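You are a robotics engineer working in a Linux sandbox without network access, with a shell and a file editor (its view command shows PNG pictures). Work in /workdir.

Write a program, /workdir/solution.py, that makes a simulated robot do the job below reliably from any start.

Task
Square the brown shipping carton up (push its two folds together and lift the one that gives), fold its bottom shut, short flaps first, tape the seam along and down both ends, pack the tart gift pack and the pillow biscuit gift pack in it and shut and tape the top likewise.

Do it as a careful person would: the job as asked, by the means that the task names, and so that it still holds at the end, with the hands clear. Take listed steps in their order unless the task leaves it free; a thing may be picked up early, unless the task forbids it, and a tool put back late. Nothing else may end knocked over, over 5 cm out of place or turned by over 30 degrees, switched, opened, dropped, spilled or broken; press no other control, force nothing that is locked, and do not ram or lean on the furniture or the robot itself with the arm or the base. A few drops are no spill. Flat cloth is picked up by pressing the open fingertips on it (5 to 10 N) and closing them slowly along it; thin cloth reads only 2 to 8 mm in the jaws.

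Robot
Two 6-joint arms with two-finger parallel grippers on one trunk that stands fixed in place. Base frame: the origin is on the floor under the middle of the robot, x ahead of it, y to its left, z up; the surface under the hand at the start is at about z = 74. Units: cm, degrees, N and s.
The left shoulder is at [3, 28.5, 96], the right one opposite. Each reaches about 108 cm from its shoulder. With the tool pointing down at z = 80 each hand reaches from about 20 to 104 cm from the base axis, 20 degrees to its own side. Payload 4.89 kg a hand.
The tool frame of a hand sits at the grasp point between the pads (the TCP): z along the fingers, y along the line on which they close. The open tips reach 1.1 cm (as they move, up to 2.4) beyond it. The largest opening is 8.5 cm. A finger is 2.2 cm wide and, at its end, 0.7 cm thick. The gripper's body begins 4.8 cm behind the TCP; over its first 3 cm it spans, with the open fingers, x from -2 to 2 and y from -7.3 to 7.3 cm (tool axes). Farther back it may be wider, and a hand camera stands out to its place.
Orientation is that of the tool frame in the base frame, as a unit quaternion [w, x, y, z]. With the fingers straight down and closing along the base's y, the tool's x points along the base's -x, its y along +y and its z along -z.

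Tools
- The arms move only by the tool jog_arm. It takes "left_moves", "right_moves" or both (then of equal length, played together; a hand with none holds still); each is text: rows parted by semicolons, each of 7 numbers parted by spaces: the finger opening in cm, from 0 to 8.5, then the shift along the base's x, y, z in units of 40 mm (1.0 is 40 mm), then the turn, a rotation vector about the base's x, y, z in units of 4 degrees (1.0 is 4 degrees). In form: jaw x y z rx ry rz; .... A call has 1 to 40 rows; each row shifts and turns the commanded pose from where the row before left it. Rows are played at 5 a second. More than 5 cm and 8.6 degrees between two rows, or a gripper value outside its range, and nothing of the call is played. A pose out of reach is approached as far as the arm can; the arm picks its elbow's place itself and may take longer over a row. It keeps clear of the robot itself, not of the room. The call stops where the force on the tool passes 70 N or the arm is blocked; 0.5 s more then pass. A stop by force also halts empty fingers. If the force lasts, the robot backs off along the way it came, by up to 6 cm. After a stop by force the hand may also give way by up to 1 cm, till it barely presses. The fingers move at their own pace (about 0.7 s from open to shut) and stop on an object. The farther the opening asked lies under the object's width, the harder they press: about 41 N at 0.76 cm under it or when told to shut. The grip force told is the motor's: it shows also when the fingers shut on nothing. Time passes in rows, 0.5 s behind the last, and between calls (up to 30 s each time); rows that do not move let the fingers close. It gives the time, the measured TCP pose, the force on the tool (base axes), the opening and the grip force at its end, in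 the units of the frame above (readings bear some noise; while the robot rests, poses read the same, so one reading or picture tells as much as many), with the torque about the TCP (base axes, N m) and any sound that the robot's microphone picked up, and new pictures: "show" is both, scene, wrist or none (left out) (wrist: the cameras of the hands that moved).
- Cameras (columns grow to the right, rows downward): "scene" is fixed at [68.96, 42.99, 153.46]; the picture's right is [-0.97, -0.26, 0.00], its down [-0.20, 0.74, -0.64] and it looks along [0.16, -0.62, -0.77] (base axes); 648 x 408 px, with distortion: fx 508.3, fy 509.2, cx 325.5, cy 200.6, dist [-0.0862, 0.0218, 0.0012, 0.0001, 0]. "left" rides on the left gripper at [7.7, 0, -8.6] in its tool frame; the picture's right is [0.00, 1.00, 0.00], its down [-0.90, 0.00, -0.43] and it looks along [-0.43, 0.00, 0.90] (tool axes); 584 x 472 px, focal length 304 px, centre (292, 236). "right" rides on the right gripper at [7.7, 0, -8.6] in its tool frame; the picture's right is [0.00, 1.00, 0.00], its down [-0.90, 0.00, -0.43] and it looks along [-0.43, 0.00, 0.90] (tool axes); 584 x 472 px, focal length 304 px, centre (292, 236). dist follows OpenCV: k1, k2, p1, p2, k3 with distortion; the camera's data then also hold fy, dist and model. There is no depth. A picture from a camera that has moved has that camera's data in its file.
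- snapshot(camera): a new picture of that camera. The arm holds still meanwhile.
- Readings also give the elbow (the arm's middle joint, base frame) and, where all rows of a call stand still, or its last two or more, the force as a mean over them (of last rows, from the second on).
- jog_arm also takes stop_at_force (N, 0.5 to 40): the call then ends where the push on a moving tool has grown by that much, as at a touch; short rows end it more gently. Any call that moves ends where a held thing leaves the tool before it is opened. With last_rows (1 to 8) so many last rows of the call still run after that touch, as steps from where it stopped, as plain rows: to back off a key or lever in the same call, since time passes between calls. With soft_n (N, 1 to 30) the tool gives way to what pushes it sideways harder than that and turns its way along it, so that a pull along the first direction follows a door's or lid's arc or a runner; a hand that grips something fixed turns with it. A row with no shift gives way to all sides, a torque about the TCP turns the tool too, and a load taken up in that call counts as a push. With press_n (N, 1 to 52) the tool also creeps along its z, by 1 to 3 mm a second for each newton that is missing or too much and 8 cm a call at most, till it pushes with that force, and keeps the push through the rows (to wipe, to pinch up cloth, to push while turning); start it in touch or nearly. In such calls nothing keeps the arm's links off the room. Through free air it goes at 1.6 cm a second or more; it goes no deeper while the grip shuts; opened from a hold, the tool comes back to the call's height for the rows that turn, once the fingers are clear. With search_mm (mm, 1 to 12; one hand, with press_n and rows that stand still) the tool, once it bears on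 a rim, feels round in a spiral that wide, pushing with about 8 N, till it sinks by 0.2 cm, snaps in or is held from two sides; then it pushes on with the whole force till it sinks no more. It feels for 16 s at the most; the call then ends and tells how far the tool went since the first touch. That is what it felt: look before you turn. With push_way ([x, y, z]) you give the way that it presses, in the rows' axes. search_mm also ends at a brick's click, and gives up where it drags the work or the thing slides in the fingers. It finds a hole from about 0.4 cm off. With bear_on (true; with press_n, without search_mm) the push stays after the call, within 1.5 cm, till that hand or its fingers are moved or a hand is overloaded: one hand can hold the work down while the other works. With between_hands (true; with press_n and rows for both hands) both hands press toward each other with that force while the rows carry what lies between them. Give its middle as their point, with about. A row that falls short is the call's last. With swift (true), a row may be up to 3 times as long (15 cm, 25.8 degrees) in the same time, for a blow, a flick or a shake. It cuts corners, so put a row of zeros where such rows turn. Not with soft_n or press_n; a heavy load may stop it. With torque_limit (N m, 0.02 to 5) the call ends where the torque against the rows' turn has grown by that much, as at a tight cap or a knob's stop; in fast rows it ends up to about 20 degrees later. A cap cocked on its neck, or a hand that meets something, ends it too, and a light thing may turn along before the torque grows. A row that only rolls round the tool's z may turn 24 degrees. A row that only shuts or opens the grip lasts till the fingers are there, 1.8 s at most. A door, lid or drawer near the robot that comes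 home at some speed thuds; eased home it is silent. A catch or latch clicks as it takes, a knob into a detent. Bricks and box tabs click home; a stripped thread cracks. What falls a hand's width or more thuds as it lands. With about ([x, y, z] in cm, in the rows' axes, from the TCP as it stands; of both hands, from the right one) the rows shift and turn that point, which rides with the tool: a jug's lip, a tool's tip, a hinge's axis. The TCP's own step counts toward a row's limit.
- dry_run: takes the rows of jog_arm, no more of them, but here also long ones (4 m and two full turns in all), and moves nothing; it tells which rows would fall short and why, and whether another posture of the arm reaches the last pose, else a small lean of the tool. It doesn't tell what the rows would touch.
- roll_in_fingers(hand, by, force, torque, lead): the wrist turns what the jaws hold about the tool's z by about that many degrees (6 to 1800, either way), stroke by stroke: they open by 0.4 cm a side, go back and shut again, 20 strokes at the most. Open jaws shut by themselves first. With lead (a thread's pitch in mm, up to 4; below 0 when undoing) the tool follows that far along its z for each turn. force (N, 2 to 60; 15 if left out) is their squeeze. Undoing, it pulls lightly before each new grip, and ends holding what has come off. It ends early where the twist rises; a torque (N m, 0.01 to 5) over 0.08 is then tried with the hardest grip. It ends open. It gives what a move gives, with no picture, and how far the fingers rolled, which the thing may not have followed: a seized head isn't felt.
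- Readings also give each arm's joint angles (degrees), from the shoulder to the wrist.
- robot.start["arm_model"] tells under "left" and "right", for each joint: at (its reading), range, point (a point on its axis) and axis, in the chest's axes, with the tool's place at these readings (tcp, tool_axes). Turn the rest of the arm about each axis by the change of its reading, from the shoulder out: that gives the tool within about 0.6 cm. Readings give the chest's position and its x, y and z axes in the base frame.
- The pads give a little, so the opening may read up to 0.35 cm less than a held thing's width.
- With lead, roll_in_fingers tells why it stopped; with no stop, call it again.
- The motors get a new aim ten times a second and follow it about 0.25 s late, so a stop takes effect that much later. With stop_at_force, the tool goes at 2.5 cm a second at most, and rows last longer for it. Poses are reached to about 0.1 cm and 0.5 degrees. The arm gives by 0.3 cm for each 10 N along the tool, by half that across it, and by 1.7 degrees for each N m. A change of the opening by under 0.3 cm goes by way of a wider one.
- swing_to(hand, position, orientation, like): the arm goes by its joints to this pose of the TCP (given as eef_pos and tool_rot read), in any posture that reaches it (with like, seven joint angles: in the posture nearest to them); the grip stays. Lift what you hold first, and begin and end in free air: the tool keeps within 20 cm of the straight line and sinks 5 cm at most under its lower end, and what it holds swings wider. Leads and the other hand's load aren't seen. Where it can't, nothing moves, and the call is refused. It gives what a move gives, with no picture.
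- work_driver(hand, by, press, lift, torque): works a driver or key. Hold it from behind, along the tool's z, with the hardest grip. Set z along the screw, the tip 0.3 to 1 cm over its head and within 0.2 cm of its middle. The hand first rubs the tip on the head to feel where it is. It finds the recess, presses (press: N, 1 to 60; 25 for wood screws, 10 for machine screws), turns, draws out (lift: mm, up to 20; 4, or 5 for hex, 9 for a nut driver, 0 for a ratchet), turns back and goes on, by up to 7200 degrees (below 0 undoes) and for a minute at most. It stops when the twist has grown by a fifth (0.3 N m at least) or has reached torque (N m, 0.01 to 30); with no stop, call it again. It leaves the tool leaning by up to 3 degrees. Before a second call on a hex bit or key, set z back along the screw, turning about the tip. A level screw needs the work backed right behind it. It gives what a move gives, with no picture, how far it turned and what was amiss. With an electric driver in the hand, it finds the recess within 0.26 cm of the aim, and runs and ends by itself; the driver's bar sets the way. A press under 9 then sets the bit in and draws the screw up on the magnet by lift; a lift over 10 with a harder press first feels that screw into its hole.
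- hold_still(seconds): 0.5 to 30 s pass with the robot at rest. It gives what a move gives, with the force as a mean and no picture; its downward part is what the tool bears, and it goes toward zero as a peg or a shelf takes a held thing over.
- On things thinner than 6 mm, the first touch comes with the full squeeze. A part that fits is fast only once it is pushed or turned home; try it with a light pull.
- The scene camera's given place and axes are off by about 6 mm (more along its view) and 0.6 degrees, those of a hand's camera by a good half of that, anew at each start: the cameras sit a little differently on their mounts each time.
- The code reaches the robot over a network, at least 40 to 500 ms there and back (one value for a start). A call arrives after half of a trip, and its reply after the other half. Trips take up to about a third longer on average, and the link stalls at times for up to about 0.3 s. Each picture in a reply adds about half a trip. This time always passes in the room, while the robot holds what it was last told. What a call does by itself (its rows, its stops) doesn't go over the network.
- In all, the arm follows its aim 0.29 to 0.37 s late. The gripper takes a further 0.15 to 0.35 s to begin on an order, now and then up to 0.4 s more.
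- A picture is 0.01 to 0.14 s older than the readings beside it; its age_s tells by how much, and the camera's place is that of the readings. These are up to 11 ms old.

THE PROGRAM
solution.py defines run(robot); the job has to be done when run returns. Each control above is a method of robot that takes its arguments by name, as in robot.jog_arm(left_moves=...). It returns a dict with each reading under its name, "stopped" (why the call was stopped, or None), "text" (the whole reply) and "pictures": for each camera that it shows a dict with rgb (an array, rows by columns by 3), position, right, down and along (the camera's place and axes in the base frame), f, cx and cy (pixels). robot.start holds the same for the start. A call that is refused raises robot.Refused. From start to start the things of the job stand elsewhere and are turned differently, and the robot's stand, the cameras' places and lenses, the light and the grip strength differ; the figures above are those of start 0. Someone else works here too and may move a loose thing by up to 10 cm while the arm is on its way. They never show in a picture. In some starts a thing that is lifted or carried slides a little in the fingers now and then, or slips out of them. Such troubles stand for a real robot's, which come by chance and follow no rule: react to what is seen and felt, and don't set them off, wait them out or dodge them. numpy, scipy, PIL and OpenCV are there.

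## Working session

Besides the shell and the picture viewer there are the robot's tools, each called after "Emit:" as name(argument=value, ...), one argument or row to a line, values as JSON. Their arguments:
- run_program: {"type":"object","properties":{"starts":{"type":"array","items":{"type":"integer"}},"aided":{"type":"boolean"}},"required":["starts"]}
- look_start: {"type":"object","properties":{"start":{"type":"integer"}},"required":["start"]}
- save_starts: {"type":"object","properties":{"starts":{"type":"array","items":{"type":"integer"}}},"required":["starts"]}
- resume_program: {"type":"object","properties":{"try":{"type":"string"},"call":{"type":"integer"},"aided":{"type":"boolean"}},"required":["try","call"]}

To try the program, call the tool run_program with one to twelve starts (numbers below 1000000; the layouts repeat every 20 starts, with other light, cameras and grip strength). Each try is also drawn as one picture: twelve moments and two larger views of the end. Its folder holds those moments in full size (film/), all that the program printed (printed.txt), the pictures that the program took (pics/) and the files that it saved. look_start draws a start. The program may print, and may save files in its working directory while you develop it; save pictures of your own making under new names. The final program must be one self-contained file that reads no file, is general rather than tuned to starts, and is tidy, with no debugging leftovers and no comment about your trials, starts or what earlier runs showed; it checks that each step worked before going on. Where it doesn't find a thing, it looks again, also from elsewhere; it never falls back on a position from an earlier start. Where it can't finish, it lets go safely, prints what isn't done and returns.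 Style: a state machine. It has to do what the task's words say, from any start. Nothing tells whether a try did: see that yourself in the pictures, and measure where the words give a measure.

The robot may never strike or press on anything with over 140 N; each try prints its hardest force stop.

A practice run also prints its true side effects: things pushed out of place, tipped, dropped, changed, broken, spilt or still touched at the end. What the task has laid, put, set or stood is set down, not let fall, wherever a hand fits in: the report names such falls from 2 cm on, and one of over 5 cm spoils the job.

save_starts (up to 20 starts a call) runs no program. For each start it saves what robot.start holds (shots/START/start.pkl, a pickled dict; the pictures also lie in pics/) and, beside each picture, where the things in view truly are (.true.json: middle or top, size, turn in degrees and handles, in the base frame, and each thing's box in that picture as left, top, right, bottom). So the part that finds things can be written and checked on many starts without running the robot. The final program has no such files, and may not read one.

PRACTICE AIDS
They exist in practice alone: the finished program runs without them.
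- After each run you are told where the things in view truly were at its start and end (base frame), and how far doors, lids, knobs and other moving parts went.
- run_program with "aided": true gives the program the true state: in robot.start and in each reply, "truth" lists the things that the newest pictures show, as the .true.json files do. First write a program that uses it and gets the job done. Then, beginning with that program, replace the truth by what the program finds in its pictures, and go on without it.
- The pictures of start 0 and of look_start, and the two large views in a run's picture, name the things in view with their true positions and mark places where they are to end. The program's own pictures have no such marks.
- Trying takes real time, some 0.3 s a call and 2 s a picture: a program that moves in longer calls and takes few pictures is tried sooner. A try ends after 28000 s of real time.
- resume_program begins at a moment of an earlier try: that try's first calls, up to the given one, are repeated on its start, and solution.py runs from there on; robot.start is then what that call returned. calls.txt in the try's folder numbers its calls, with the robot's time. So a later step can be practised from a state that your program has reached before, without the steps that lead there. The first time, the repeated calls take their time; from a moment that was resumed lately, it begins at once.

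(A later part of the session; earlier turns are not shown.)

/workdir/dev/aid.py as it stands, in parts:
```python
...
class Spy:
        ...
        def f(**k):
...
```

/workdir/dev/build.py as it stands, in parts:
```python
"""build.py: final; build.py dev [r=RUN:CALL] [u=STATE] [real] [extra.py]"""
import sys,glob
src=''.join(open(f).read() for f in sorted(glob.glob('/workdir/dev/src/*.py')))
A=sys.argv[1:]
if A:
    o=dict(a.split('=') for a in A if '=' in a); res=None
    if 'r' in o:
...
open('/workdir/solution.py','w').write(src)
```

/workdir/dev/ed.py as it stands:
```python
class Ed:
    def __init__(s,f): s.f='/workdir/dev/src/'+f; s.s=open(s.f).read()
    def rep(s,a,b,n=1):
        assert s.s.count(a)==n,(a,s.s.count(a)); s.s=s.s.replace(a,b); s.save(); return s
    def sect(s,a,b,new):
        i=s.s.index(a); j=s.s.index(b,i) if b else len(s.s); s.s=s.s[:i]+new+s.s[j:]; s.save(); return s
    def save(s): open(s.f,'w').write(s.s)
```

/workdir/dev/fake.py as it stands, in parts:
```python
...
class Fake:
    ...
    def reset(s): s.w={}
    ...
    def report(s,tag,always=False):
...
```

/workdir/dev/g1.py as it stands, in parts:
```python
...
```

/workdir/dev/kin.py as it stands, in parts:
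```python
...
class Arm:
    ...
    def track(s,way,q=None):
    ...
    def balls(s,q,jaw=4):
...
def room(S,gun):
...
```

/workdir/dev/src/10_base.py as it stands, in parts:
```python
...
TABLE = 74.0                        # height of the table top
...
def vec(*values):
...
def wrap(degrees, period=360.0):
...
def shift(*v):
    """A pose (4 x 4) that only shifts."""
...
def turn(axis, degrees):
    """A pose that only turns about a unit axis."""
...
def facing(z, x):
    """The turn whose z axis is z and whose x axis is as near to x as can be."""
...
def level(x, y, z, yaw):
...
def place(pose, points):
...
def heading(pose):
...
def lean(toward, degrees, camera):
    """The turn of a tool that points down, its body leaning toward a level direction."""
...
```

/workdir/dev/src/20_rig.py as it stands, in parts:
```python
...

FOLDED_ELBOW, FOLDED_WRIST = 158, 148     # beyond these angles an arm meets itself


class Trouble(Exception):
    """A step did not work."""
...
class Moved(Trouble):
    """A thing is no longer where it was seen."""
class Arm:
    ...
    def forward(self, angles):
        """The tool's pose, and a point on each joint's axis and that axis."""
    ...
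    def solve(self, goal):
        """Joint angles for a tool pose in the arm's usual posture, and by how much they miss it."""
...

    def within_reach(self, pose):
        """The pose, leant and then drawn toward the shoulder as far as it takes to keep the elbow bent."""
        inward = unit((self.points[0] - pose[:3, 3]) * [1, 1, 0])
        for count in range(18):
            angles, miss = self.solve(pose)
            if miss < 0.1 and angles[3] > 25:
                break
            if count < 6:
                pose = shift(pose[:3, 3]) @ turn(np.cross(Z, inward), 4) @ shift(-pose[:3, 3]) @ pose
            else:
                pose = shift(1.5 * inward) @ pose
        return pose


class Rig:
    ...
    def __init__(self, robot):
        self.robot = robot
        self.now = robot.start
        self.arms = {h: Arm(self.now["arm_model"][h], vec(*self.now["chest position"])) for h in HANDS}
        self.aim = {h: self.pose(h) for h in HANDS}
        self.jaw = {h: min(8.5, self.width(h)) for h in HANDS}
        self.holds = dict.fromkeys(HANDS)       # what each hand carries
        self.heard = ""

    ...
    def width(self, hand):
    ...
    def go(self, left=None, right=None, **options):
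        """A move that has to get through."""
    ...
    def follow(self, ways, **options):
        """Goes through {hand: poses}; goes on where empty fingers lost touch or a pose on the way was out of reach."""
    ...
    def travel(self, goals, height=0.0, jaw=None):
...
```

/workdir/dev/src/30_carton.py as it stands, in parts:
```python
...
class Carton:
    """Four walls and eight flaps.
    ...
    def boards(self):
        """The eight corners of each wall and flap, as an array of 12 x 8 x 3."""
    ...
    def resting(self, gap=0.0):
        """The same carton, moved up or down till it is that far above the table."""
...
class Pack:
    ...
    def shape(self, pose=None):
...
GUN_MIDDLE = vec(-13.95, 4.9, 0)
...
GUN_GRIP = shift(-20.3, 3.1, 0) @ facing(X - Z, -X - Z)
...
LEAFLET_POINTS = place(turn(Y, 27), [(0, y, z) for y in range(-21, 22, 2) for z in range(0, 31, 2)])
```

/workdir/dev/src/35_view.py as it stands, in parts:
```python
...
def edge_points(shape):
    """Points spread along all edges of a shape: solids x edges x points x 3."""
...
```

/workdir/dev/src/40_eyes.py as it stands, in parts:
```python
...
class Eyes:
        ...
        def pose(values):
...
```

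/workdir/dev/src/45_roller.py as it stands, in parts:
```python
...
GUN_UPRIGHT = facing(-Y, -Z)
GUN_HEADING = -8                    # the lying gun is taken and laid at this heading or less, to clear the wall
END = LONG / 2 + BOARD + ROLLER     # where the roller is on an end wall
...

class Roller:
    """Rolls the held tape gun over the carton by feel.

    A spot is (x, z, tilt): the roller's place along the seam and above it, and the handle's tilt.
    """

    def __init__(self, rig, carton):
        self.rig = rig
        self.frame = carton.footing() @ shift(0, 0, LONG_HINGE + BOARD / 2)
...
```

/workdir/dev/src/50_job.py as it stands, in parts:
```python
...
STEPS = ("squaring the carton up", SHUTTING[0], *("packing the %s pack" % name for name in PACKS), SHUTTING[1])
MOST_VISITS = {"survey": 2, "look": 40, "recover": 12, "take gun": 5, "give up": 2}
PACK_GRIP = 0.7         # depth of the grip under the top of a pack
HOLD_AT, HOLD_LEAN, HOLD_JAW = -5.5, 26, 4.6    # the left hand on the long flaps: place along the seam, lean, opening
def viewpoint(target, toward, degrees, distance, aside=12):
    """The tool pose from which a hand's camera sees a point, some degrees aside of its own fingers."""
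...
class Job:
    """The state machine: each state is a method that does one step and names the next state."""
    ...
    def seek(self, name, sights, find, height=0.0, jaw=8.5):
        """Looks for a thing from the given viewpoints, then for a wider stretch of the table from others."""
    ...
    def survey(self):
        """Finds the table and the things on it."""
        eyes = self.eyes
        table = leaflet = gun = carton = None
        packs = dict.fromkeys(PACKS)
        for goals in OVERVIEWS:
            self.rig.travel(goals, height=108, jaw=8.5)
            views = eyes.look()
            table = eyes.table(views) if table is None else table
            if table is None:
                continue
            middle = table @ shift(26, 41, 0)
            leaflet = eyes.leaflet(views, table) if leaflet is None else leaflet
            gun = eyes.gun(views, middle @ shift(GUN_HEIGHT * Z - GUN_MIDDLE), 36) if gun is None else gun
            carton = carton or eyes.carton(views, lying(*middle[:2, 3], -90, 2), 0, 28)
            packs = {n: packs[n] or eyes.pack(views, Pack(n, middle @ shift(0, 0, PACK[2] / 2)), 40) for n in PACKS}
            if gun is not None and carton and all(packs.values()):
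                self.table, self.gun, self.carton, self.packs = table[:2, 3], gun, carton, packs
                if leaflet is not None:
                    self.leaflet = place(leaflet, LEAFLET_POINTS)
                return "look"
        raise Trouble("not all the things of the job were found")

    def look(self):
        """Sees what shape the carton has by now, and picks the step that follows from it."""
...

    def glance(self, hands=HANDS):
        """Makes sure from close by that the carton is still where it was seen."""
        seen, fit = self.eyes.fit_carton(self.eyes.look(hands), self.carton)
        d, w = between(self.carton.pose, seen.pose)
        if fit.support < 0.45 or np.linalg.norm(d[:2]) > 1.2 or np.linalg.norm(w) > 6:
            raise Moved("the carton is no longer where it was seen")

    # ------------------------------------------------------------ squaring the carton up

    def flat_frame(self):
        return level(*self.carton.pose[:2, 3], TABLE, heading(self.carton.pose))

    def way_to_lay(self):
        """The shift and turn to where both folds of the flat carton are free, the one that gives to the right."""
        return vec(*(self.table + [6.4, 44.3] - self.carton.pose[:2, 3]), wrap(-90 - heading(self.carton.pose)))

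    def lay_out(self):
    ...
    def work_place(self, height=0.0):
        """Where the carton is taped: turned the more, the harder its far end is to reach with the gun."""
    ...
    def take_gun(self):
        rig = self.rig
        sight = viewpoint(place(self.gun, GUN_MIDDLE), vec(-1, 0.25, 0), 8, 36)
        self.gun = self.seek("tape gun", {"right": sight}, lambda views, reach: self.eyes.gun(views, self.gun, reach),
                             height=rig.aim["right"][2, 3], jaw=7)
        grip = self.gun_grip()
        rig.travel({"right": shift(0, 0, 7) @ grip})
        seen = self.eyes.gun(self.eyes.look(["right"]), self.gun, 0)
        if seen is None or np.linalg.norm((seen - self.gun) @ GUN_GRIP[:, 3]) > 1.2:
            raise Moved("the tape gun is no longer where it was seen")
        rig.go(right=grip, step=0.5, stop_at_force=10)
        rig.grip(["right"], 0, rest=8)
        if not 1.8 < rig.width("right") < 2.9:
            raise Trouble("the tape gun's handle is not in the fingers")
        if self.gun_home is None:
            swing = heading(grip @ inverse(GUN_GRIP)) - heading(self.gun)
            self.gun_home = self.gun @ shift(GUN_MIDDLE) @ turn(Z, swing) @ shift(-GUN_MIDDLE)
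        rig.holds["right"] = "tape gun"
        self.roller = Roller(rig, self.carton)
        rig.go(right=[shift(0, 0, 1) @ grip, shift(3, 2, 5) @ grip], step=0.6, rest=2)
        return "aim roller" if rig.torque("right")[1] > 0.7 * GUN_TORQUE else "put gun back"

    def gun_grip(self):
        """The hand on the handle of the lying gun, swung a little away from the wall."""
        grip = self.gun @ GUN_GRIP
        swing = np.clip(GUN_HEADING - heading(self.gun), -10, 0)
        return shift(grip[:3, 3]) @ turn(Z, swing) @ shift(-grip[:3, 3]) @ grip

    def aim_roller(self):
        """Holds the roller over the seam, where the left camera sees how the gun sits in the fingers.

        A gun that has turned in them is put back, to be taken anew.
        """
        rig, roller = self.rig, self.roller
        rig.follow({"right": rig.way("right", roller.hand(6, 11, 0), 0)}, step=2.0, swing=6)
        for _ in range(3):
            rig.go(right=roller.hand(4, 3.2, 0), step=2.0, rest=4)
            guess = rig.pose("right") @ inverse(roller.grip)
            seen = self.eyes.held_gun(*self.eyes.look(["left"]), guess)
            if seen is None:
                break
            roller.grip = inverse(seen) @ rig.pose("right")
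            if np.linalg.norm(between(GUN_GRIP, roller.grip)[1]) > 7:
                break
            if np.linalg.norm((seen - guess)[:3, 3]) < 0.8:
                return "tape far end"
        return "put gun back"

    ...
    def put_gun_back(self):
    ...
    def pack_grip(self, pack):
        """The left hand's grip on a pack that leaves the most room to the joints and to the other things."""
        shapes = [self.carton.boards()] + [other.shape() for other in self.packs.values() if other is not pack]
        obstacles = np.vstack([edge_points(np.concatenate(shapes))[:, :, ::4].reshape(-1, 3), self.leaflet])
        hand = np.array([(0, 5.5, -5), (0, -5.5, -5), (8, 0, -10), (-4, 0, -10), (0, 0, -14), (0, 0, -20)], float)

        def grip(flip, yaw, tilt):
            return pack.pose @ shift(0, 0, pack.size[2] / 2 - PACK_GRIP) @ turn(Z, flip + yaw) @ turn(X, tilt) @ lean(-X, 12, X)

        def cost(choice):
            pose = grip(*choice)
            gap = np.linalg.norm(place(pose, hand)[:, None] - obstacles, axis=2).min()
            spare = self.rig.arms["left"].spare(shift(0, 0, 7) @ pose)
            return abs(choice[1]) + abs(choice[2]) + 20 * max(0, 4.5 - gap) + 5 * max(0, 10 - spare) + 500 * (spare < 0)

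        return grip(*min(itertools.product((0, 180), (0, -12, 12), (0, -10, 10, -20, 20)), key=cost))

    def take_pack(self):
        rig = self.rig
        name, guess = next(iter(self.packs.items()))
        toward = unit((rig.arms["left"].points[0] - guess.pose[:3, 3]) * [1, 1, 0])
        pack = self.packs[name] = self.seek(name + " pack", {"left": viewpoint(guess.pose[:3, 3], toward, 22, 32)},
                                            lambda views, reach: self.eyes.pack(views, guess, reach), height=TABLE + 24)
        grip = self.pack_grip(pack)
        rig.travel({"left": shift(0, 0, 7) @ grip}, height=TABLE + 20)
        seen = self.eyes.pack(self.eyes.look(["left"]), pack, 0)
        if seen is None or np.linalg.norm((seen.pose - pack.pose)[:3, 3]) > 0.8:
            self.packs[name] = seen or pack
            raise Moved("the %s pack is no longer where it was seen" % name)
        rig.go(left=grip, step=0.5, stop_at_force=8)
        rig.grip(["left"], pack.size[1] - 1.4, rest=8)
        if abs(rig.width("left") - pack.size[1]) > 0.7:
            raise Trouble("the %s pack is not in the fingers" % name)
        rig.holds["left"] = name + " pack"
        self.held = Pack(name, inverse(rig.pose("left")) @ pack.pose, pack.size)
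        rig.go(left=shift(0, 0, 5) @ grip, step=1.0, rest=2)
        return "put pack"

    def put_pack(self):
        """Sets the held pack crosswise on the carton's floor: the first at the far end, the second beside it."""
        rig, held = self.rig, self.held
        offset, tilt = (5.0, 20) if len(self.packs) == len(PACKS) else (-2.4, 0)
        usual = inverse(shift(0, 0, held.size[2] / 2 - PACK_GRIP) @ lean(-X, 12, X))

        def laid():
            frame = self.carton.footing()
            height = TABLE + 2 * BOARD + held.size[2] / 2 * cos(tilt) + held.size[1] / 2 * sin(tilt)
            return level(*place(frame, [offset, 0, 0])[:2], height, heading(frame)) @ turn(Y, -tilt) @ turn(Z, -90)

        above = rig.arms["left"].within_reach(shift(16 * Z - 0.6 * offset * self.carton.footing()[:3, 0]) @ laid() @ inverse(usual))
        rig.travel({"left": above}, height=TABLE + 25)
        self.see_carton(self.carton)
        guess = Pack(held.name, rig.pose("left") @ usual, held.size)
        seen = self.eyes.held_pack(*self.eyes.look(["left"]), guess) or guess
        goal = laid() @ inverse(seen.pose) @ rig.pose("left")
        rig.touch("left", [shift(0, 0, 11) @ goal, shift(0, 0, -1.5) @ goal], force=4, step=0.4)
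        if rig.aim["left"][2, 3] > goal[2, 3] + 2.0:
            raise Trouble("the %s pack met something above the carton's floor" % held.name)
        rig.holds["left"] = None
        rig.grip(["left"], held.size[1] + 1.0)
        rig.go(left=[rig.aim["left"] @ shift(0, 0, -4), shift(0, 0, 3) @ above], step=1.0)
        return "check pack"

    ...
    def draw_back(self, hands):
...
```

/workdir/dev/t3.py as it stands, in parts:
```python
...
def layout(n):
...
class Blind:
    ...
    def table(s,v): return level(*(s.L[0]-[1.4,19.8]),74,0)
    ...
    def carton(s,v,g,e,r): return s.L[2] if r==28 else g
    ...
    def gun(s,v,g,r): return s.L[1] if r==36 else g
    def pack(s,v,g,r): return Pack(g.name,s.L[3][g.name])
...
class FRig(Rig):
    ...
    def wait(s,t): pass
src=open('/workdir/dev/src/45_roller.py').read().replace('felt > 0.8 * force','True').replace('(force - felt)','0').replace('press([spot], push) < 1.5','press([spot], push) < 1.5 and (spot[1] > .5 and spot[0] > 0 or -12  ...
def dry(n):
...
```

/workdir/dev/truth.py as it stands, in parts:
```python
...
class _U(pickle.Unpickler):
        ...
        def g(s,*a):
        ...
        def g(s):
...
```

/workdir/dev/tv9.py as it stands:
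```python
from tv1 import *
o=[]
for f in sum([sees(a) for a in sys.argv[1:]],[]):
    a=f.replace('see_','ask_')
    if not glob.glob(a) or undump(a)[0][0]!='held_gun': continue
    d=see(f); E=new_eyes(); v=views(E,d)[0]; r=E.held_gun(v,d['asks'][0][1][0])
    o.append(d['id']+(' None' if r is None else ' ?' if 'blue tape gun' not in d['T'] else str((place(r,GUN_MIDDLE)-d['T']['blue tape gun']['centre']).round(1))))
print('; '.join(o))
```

```bash
cd /workdir/dev && grep -E "pack" ../runs/036_start69/log.txt | head -20 | cut -c1-150; cat > /tmp/p3.py <<'EOF'
import sys; sys.path.insert(0,'/workdir/dev')
from t3 import *
np.set_printoptions(precision=1,suppress=True,linewidth=200)
A_=ARM['right']
def chk(pose,x0,y0):
    q,e=A_.track([(pose[:3,3]+[0,0,15],pose[:3,:3]),(pose[:3,3],pose[:3,:3])])[-1]
    if e>.2: return '  --  '
    B=A_.balls(q,7); r=room(B,(x0+15.3,y0)); P=A_.fk(q)[2]
    return '%5.1f/%4.1f'%(r['wall'],P[:,1].min()-(y0-20.5)-r['wall'])
for x0,y0 in [(49,-39.5),(49,-54.5),(64,-54.5),(64,-39.5)]:
    print(x0,y0)
    for hd in (10,-8,-25,-60):
        print(' slant45 h%d'%hd,[chk(level(x0+15.3,y0+dy,76.9,hd)@shift(-GUN_MIDDLE)@GUN_GRIP,x0,y0) for dy in (-10,-5,0,5)])
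    for ln in (0,15,30):
        print(' vertical lean%d'%ln,[chk(shift(x0+dx,y0+dy,76.9)@lean(Y,ln,-X),x0,y0) for dx in (9,25) for dy in (-14,-8,-2)])
EOF
python3 /tmp/p3.py
```

```text
#3 pack tart[75.7  7.2 75.9] y2.4 w5.6 sup [0.81 0.66] err [0.4 0.1 0. ] 1s
#3 pack pillow[97.4  6.2 75.9] y-59.6 w5.6 sup [0.81 0.61] err [0.7 0.2 0. ] 1s
== take pack @175 t500
#177 pack tart[75.4  7.2 75.9] y1.5 w5.6 sup [0.7  0.68] err [0.1 0.1 0. ] 0s
#179 pack tart[75.3  6.9 75.9] y2.5 w5.6 sup [0.94 0.46] err [ 0.  -0.2  0. ] 0s
== put pack @182 t524
#187 held_pack tart[ 71.5 -17.6  93.3] y-96.4 w5.6 sup [0.94] err [ 0.1  0.  -0.1] 0s
== check pack @191 t557
== take pack @196 t567
#198 pack pillow[96.8  6.2 75.9] y-60.1 w5.6 sup [0.85 0.58] err [0.1 0.2 0. ] 0s
?200 pack None sup [0. 0.]  0s
take pack: the pillow pack is no longer where it was seen
== take pack @207 t597
#209 pack pillow[88.7  3.  75.9] y-60.9 w5.6 sup [0.98 0.44] err [ 0.1 -0.   0. ] 0s
#211 pack pillow[88.5  2.9 75.9] y-60.8 w5.6 sup [0.8  0.48] err [-0.1 -0.1  0. ] 0s
== put pack @214 t622
#218 held_pack pillow[ 68.8 -17.5  92.5] y-97.0 w5.6 sup [0.94] err [-0. -0. -0.] 0s
== check pack @222 t649
The carton is packed and taped shut.
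49 -39.5
 slant45 h10 [' -6.8/ 6.8', ' -4.6/ 6.8', ' -1.8/ 6.9', '  1.8/ 7.0']
 slant45 h-8 [' -4.1/ 6.8', ' -0.7/ 6.9', '  3.4/ 7.0', '  7.8/ 7.0']
 slant45 h-25 ['  1.2/ 7.0', '  5.3/ 7.0', '  9.5/ 7.0', ' 13.6/ 4.4']
 slant45 h-60 [' 10.8/ 6.7', ' 13.8/ 4.2', ' 16.7/ 1.3', ' 19.3/-1.3']
 vertical lean0 [' -6.3/ 6.0', ' -2.0/ 6.2', '  2.4/ 6.3', ' -8.0/ 6.2', ' -3.2/ 6.2', '  1.7/ 6.2']
 vertical lean15 [' -1.8/ 6.2', '  2.6/ 6.3', '  7.2/ 6.3', ' -3.0/ 6.2', '  1.9/ 6.2', '  6.8/ 6.3']
 vertical lean30 ['  1.5/ 7.2', '  7.0/ 6.3', ' 11.4/ 6.6', '  1.5/ 6.5', '  6.7/ 6.3', ' 11.3/ 6.7']
49 -54.5
 slant45 h10 [' -0.5/ 5.7', '  3.3/ 5.6', '  6.7/ 5.7', '  8.2/ 6.8']
 slant45 h-8 ['  2.9/ 7.2', '  6.1/ 6.8', '  8.2/ 6.7', ' 10.9/ 6.8']
 slant45 h-25 ['  6.4/ 7.4', '  9.5/ 6.8', ' 12.5/ 6.9', ' 16.2/ 7.0']
 slant45 h-60 [' 11.4/ 9.5', ' 16.4/ 8.3', ' 21.4/ 7.2', ' 25.8/ 6.7']
 vertical lean0 [' -2.5/ 5.8', '  2.0/ 5.9', '  6.5/ 6.0', ' -5.0/ 6.0', ' -0.2/ 6.1', '  4.6/ 6.2']
 vertical lean15 ['  1.0/ 7.1', '  6.6/ 6.0', ' 11.0/ 6.1', ' -0.0/ 6.1', '  4.8/ 6.1', '  9.6/ 6.2']
 vertical lean30 ['  1.5/10.9', '  7.5/ 9.4', ' 13.5/ 8.0', '  1.5/ 9.2', '  7.5/ 8.1', ' 13.5/ 7.0']
64 -54.5
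 slant45 h10 [' -4.7/ 5.8', ' -0.9/ 5.9', '  2.8/ 6.0', '  6.5/ 6.0']
 slant45 h-8 ['  0.5/ 5.9', '  4.3/ 6.0', '  8.0/ 6.1', ' 11.8/ 6.2']
 slant45 h-25 ['  5.3/ 6.0', '  9.2/ 6.1', ' 13.0/ 6.2', ' 17.0/ 6.2']
 slant45 h-60 [' 11.4/ 8.5', ' 16.4/ 7.7', ' 21.4/ 6.8', ' 25.9/ 6.5']
 vertical lean0 [' -4.9/ 6.0', ' -0.1/ 6.1', '  4.7/ 6.1', ' -6.5/ 6.1', ' -1.5/ 6.2', '  3.6/ 6.2']
 vertical lean15 ['  0.1/ 6.1', '  4.9/ 6.1', '  9.7/ 6.2', ' -1.3/ 6.2', '  3.8/ 6.2', '  8.8/ 6.3']
 vertical lean30 ['  1.5/ 9.3', '  7.5/ 8.2', ' 13.5/ 7.1', '  1.5/ 8.3', '  7.5/ 7.4', ' 13.5/ 6.5']
64 -39.5
 slant45 h10 [' -8.5/ 6.0', ' -4.8/ 6.1', ' -1.1/ 6.2', '  2.8/ 6.2']
 slant45 h-8 [' -3.2/ 6.2', '  0.7/ 6.2', '  4.6/ 6.3', '  8.7/ 6.3']
 slant45 h-25 ['  2.0/ 6.2', '  6.0/ 6.3', ' 10.1/ 6.4', ' 13.2/ 4.8']
 slant45 h-60 [' 10.9/ 6.5', ' 13.6/ 4.4', ' 16.2/ 1.8', ' 18.7/-0.7']
 vertical lean0 [' -7.9/ 6.2', ' -3.1/ 6.2', '  1.7/ 6.3', ' -8.9/ 6.2', ' -3.9/ 6.3', '  1.2/ 6.3']
 vertical lean15 [' -2.9/ 6.2', '  1.9/ 6.3', '  6.8/ 6.3', ' -3.6/ 6.2', '  1.5/ 6.2', '  6.6/ 6.3']
 vertical lean30 ['  1.5/ 6.5', '  6.7/ 6.3', ' 11.3/ 6.7', '  1.3/ 6.3', '  6.5/ 6.3', ' 11.3/ 6.7']
```

```bash
cd /workdir/dev && python3 - <<'EOF'
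from ed import Ed
Ed('20_rig.py').rep('''    def within_reach(self, pose):''','''    def rightmost(self, goal):
        """The least y that the arm's joints take up."""
        return self.forward(self.solve(goal)[0])[1][:, 1].min() - JOINT_RADIUS

    def within_reach(self, pose):''').rep('''FOLDED_ELBOW, FOLDED_WRIST = 158, 148     # beyond these angles an arm meets itself
''','''FOLDED_ELBOW, FOLDED_WRIST = 158, 148     # beyond these angles an arm meets itself
JOINT_RADIUS = 7.0
HAND_POINTS = vec((0, 5.5, -5), (0, -5.5, -5), (8, 0, -10), (-4, 0, -10), (0, 0, -14), (0, 0, -20))
''')
Ed('45_roller.py').rep('''class Roller:''','''def swung(gun, about):
    """The lying gun, turned a little about one of its points so that the arm that holds it clears the wall."""
    return gun @ shift(about) @ turn(Z, np.clip(GUN_HEADING - heading(gun), -10, 0)) @ shift(-about)


class Roller:''').rep('''GUN_HEADING = -8                    # the lying gun is taken and laid at this heading or less, to clear the wall''','''GUN_HEADING = -8''')
e=Ed('50_job.py')
e.rep('''self.packs = table[:2, 3], gun, carton, packs
''','''self.packs = table[:2, 3], gun, carton, packs
                self.gun_home = swung(gun, GUN_MIDDLE)
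''')
e.rep('''    # ------------------------------------------------------------ squaring the carton up
''','''    def awkwardness(self, hand, grip, thing):
        """A cost that grows as a grip nears the arm's stops, the wall or other things; IMPOSSIBLE where it meets them."""
        arm = self.rig.arms[hand]
        shapes = [self.carton.boards()] + [pack.shape() for pack in self.packs.values() if pack is not thing]
        obstacles = np.vstack([edge_points(np.concatenate(shapes))[:, :, ::4].reshape(-1, 3), self.leaflet])
        gap = np.linalg.norm(place(grip, HAND_POINTS)[:, None] - obstacles, axis=2).min()
        spare = arm.spare(shift(0, 0, 7) @ grip)
        wall = arm.rightmost(grip) - self.table[1]
        return (20 * max(0, 4.5 - gap) + 5 * max(0, 10 - spare) + 20 * max(0, 2 - wall)
                + IMPOSSIBLE * (min(gap - 2, spare, wall) < 0))

    # ------------------------------------------------------------ squaring the carton up
''')
e.rep('''PACK_GRIP = 0.7 ''','''IMPOSSIBLE = 500
PACK_GRIP = 0.7 ''')
e.sect('''        grip = self.gun_grip()
''','''        rig.holds["right"] = "tape gun"''','''        grip = swung(self.gun, GUN_GRIP[:3, 3]) @ GUN_GRIP
        if abs(wrap(heading(self.gun) - heading(self.gun_home))) > 30 or self.awkwardness("right", grip, None) >= IMPOSSIBLE:
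            return "straighten gun"
        self.grip_handle(grip)
''')
e.sect('''    def gun_grip(self):''','''    def aim_roller''','''    def grip_handle(self, grip):
        rig = self.rig
        rig.travel({"right": shift(0, 0, 7) @ grip})
        seen = self.eyes.gun(self.eyes.look(["right"]), self.gun, 0)
        if seen is None or np.linalg.norm((seen - self.gun) @ GUN_GRIP[:, 3]) > 1.2:
            raise Moved("the tape gun is no longer where it was seen")
        rig.go(right=grip, step=0.5, stop_at_force=10)
        rig.grip(["right"], 0, rest=8)
        if not 1.8 < rig.width("right") < 3.1:
            raise Trouble("the tape gun's handle is not in the fingers")

    def straighten_gun(self):
        """Slides a gun that lies awkwardly back to its place, and turns it there."""
        rig = self.rig
        back = shift(place(self.gun_home, GUN_MIDDLE) - place(self.gun, GUN_MIDDLE))
        swing = wrap(heading(self.gun_home) - heading(self.gun))
        way = [self.gun] + [back @ self.gun @ shift(GUN_MIDDLE) @ turn(Z, swing * t) @ shift(-GUN_MIDDLE)
                            for t in np.linspace(0, 1, 7)]

        def grips(flip, slant, tilt):
            grip = shift(GUN_GRIP[:3, 3] + 0.05 * abs(tilt) * Z) @ turn(X, tilt) @ turn(Y, slant) @ turn(Z, flip) @ facing(-Z, X)
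            return [gun @ grip for gun in way]

        def cost(choice):
            poses = grips(*choice)
            rolls = [rig.arms["right"].solve(pose)[0][-1] for pose in poses]
            return (abs(choice[1]) + 2 * abs(choice[2]) + IMPOSSIBLE * (np.abs(np.diff(rolls)).max() > 180)
                    + max(self.awkwardness("right", pose, None) for pose in poses))

        choice = min(itertools.product((0, 180), (0, -25, 25), (0, -20, 20)), key=cost)
        if cost(choice) >= IMPOSSIBLE:
            raise Trouble("the tape gun lies out of reach")
        poses = grips(*choice)
        self.grip_handle(poses[0])
        rig.go(right=[shift(0, 0, 0.3) @ pose for pose in poses], step=1.0, swing=5, stop_at_force=20)
        rig.grip(["right"], 5)
        rig.go(right=shift(0, 0, 10) @ rig.aim["right"], step=1.5)
        self.gun = self.gun_home
        return "take gun"

''')
e.sect('''        shapes = [self.carton.boards()] + [other.shape()''','''    def take_pack''','''        def grip(flip, yaw, tilt):
            return pack.pose @ shift(0, 0, pack.size[2] / 2 - PACK_GRIP) @ turn(Z, flip + yaw) @ turn(X, tilt) @ lean(-X, 12, X)

        def cost(choice):
            return abs(choice[1]) + abs(choice[2]) + self.awkwardness("left", grip(*choice), pack)

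        return grip(*min(itertools.product((0, 180), (0, -12, 12), (0, -10, 10, -20, 20)), key=cost))

''')
e.rep('''"take gun": 5, ''','''"take gun": 7, ''')
e.rep('''        rig.go(left=shift(0, 0, 5) @ grip, step=1.0, rest=2)
''','''        rig.go(left=shift(0, 0, 5) @ grip, step=0.6, rest=2)
''')
e.rep('''        rig.travel({"left": above}, height=TABLE + 25)
''','''        rig.follow({"left": rig.way("left", above, TABLE + 24)}, step=2.0, swing=6)
''')
EOF
cat > /tmp/p4.py <<'EOF'
import sys,time; sys.path.insert(0,'/workdir/dev')
from t3 import *
np.set_printoptions(precision=1,suppress=True,linewidth=200)
rng=np.random.default_rng(0)
for n in (5,11,0,2,3,12):
  for k in range(4):
    L=layout(n); f=Fake(tuple(L[0].round(1).tolist())); f.start.update(arm_model=kin.M); f.start['chest position']=[0,0,96]
    j=Job(f); j.rig=rig=FRig(f); j.eyes=Blind(L,j); j.table=L[0]-[1.4,19.8]; j.gun=L[1]; j.gun_home=swung(L[1],GUN_MIDDLE); j.packs={}
    j.leaflet=place(level(*j.table,74,0)@shift(38,44,0),LEAFLET_POINTS)
    j.carton=Carton(j.work_place(),90,[np.full(4,90),np.zeros(4)]).resting()
    d=vec(*rng.uniform([-3,-9],[8,6]),0)*(k>0); yw=[0,0,rng.uniform(-70,70),rng.uniform(-180,180)][k]
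    j.gun=shift(d)@L[1]@shift(GUN_MIDDLE)@turn(Z,yw)@shift(-GUN_MIDDLE); st='take gun'; o=''
    rig.travel({'left':viewpoint(j.carton.pose[:3,3], vec(-0.3, 1, 0), 35, 44),'right':viewpoint(j.carton.pose[:3, 3], vec(-0.3, -1, 0), 25, 40)}); f.reset()
    aw=j.awkwardness('right',swung(j.gun, GUN_GRIP[:3, 3]) @ GUN_GRIP,None); t0=time.process_time()
    while st!='aim roller':
        rig.state='take gun'
        try: o+=st[0]; st=getattr(j,st.replace(' ','_'))()
        except Trouble as e: o+=str(e); break
    print(n,L[0],d[:2],round(yw),'aw%.0f'%aw,o,'%.0fs'%(time.process_time()-t0)); f.report('')
EOF
export OMP_NUM_THREADS=1; python3 /tmp/p4.py
```

```text
5 [ 64.1 -54.5] [ 0. -0.] 0 aw0 t 1s
5 [ 64.1 -54.5] [5.9 4.7] 0 aw0 t 0s
5 [ 64.1 -54.5] [3. 5.] 44 aw609 tst 5s
5 [ 64.1 -54.5] [ 6.4 -8.5] -117 aw0 tst 6s
   : Rwall 0.2
11 [ 49.  -39.5] [ 0. -0.] 0 aw4 t 1s
11 [ 49.  -39.5] [-2.7 -7.1] 0 aw645 tst 6s
   : Rwall 0.1
11 [ 49.  -39.5] [ 3.8 -3.2] 70 aw871 tst 5s
11 [ 49.  -39.5] [4.5 0.8] -40 aw0 t 0s
0 [ 64.  -49.5] [-0.  0.] 0 aw0 t 0s
0 [ 64.  -49.5] [2.3 4.3] 0 aw0 t 0s
0 [ 64.  -49.5] [ 3.3 -4.2] 13 aw605 tst 5s
0 [ 64.  -49.5] [1.3 4.4] 44 aw638 tst 6s
2 [ 49.  -54.5] [-0.  0.] 0 aw0 t 1s
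2 [ 49.  -54.5] [ 6.6 -8.1] 0 aw21 t 1s
2 [ 49.  -54.5] [2.  2.9] -38 aw0 t 1s
2 [ 49.  -54.5] [ 1.5 -6. ] 29 aw623 tst 6s
3 [ 64.  -44.5] [0. 0.] 0 aw0 t 0s
3 [ 64.  -44.5] [ 1.  -7.4] 0 aw592 tst 6s
   : Rwall -0.4
3 [ 64.  -44.5] [1.8 5.3] 0 aw0 t 0s
3 [ 64.  -44.5] [3.8 5.9] -14 aw0 t 0s
12 [ 59.1 -39.5] [ 0. -0.] 0 aw0 t 0s
12 [ 59.1 -39.5] [1.6 2. ] 0 aw0 t 0s
12 [ 59.1 -39.5] [-1.7  1.9] 60 aw767 tst 6s
12 [ 59.1 -39.5] [-2.8  4. ] 165 aw587 tsthe tape gun lies out of reach 4s
```

```bash
cd /workdir && sed -i 's/viewpoint(place(self.gun, GUN_MIDDLE), vec(-1, 0.25, 0), 8, 36)/viewpoint(place(self.gun, GUN_MIDDLE), vec(-1, 0.6, 0), 12, 36)/' dev/src/50_job.py && cat > dev/x7.py <<'EOF'
def look(s):
    rig=s.rig; spy=rig.robot
    def gun():
        r=spy.snapshot(camera='scene'); g=[t for t in r['truth'] if t['name']=='blue tape gun']; save(r['pictures']['scene'],'g%03d'%spy.n)
        return {k:g[0][k] for k in('centre','yaw') if k in g[0]} if g else None
    rig.travel({'left':viewpoint((70,10,74),vec(-1,.5,0),10,50)})
    s.flaps_held=True; home=s.gun_home
    for d,yw in [((1,-5,0),10),((2,-2,0),45),((2,-1,0),-70),((3,-2,0),110)]:
        s.gun_home=shift(*d)@home@shift(GUN_MIDDLE)@turn(Z,yw)@shift(-GUN_MIDDLE)
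        sight = viewpoint(place(s.gun, GUN_MIDDLE), vec(-1, 0.6, 0), 12, 36)
        s.gun = s.seek("tape gun", {"right": sight}, lambda views, reach: s.eyes.gun(views, s.gun, reach), height=rig.aim["right"][2, 3], jaw=7)
        try: s.straighten_gun()
        except Trouble as e: print('setup',e); s.draw_back(['right'])
        print('set',d,yw,gun()); s.gun=s.gun_home=home; st='take gun'; o=''
        for _ in range(8):
            try: o+=st[0]; st=getattr(s,st.replace(' ','_'))()
            except Trouble as e: print(o,e); s.draw_back(['right']); st='take gun'
            if st in('aim roller','put gun back'): s.put_gun_back(); break
        print(o,gun())
    return None
Job.look=look
EOF
python3 dev/build.py dev m=99 dev/x7.py; echo ok
```

```text
ok
```

Emit:
run_program(
  starts=[63],
  aided=true,
)

```text
start 63: the program ran to its end; ended at 401 s after 135 calls; force stops 0; side effects: none; picture: runs/041_start63/film.png
truly, at the start (base frame, cm): brown shipping carton middle [78.1, -11.1, 74.2], turned -76.0 degrees; tart gift pack middle [75.8, 5.2, 75.9], turned 11.0 degrees; brown shipping carton inside top [73.8, -12.2, 81.3], turned -76.0 degrees; pillow biscuit gift pack middle [93.3, 8.4, 75.9], turned -1.0 degrees; brown shipping carton back bottom flap middle [73.1, -26.7, 75.1], turned to 0.0 degrees (shut 90.0, open 0.0); brown shipping carton front bottom flap middle [69.8, -13.2, 74.2], turned to 0.0 degrees (shut 90.0, open 0.0); blue tape gun middle [79.4, -44.5, 76.9], turned 2.0 degrees; brown shipping carton left bottom flap middle [69.4, -10.1, 74.8], turned to 0.0 degrees (shut 90.0, open 0.0); brown shipping carton back wall middle [81.5, -24.7, 75.1], turned to 178.0 degrees (shut 90.0, open 0.0); brown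 shipping carton left wall middle [77.4, -8.2, 74.8], turned to 2.0 degrees (shut 90.0, open 0.0)
truly, at the end (base frame, cm): brown shipping carton middle [78.1, -11.1, 74.2], turned -76.0 degrees; tart gift pack middle [75.8, 5.2, 75.9], turned 11.0 degrees; brown shipping carton inside top [73.8, -12.2, 81.4], turned -76.0 degrees; pillow biscuit gift pack middle [93.3, 8.4, 75.9], turned -1.0 degrees; blue tape gun middle [79.6, -44.9, 76.9], turned -7.0 degrees; brown shipping carton right bottom flap middle [74.2, -29.6, 74.4], turned to 0.0 degrees (shut 90.0, open 0.0); brown shipping carton back bottom flap middle [73.1, -26.7, 75.1], turned to 0.0 degrees (shut 90.0, open 0.0); brown shipping carton right wall middle [82.2, -27.6, 74.4], turned to 2.0 degrees (shut 90.0, open 0.0); brown shipping carton back wall middle [81.5, -24.7, 75.1], turned to 178.0 degrees (shut 90.0, open 0.0); brown shipping carton right top flap middle [90.2, -25.6, 74.4], turned to 0.0 degrees (shut 90.0, open 0.0); brown shipping carton back top flap middle [89.9, -22.6, 75.1], turned to 0.0 degrees (shut 90.0, open 0.0); brown shipping carton front bottom flap middle [69.7, -13.2, 74.2], turned to -0.0 degrees (shut 90.0, open 0.0); brown shipping carton left bottom flap middle [69.4, -10.1, 74.8], turned to 0.0 degrees (shut 90.0, open 0.0); brown shipping carton left wall middle [77.4, -8.2, 74.8], turned to 2.0 degrees (shut 90.0, open 0.0); carton leaflet middle [108.8, -26.7, 87.3], turned -85.0 degrees; brown shipping carton front top flap middle [86.5, -9.0, 74.2], turned to -0.0 degrees (shut 90.0, open 0.0)
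truly, parts that move: brown shipping carton back bottom flap turns from 90 (shut) to 0 (open) degrees: 0 at the start, 0 to 0 on the way, 0 at the end; brown shipping carton front bottom flap turns from 90 (shut) to 0 (open) degrees: 0 at the start, 0 to 0 on the way, -0 at the end; brown shipping carton left bottom flap turns from 90 (shut) to 0 (open) degrees: 0 at the start, 0 to 0 on the way, 0 at the end; brown shipping carton back wall turns from 90 (shut) to 0 (open) degrees: 178 at the start, 178 to 178 on the way, 178 at the end; brown shipping carton left wall turns from 90 (shut) to 0 (open) degrees: 2 at the start, 2 to 2 on the way, 2 at the end; brown shipping carton back top flap turns from 90 (shut) to 0 (open) degrees: 0 at the start, 0 to 0 on the way, 0 at the end; brown shipping carton front top flap turns from 90 (shut) to 0 (open) degrees: 0 at the start, 0 to 0 on the way, -0 at the end; brown shipping carton left top flap turns from 90 (shut) to 0 (open) degrees: 0 at the start, 0 to 0 on the way, 0 at the end
set (1, -5, 0) 10 {'centre': [80.6, -50.6, 76.9], 'yaw': 0.0}
tst {'centre': [79.5, -45.1, 76.9], 'yaw': -8.0}
set (2, -2, 0) 45 {'centre': [82.1, -47.5, 76.9], 'yaw': 35.0}
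tst {'centre': [79.4, -45.1, 76.9], 'yaw': -8.0}
set (2, -1, 0) -70 {'centre': [81.5, -46.0, 76.9], 'yaw': -77.0}
tst {'centre': [79.5, -45.1, 76.9], 'yaw': -8.0}
set (3, -2, 0) 110 {'centre': [83.1, -47.0, 77.2], 'yaw': 100.0}
?109 gun [ 85.9 -33.3  76.9] y100.3 sup [0.71] err [ 0.5 -0.9 -0.3] 0s
@111 ts the tape gun is no longer where it was seen
?116 gun [ 85.4 -33.3  76.9] y101.1 sup [0.7] err [ 0.2 -0.9 -0.3] 0s
tstst {'centre': [79.6, -44.9, 76.9], 'yaw': -7.0}
```

```bash
cd /workdir
python3 dev/build.py dev m=6
```

```text
(no output)
```

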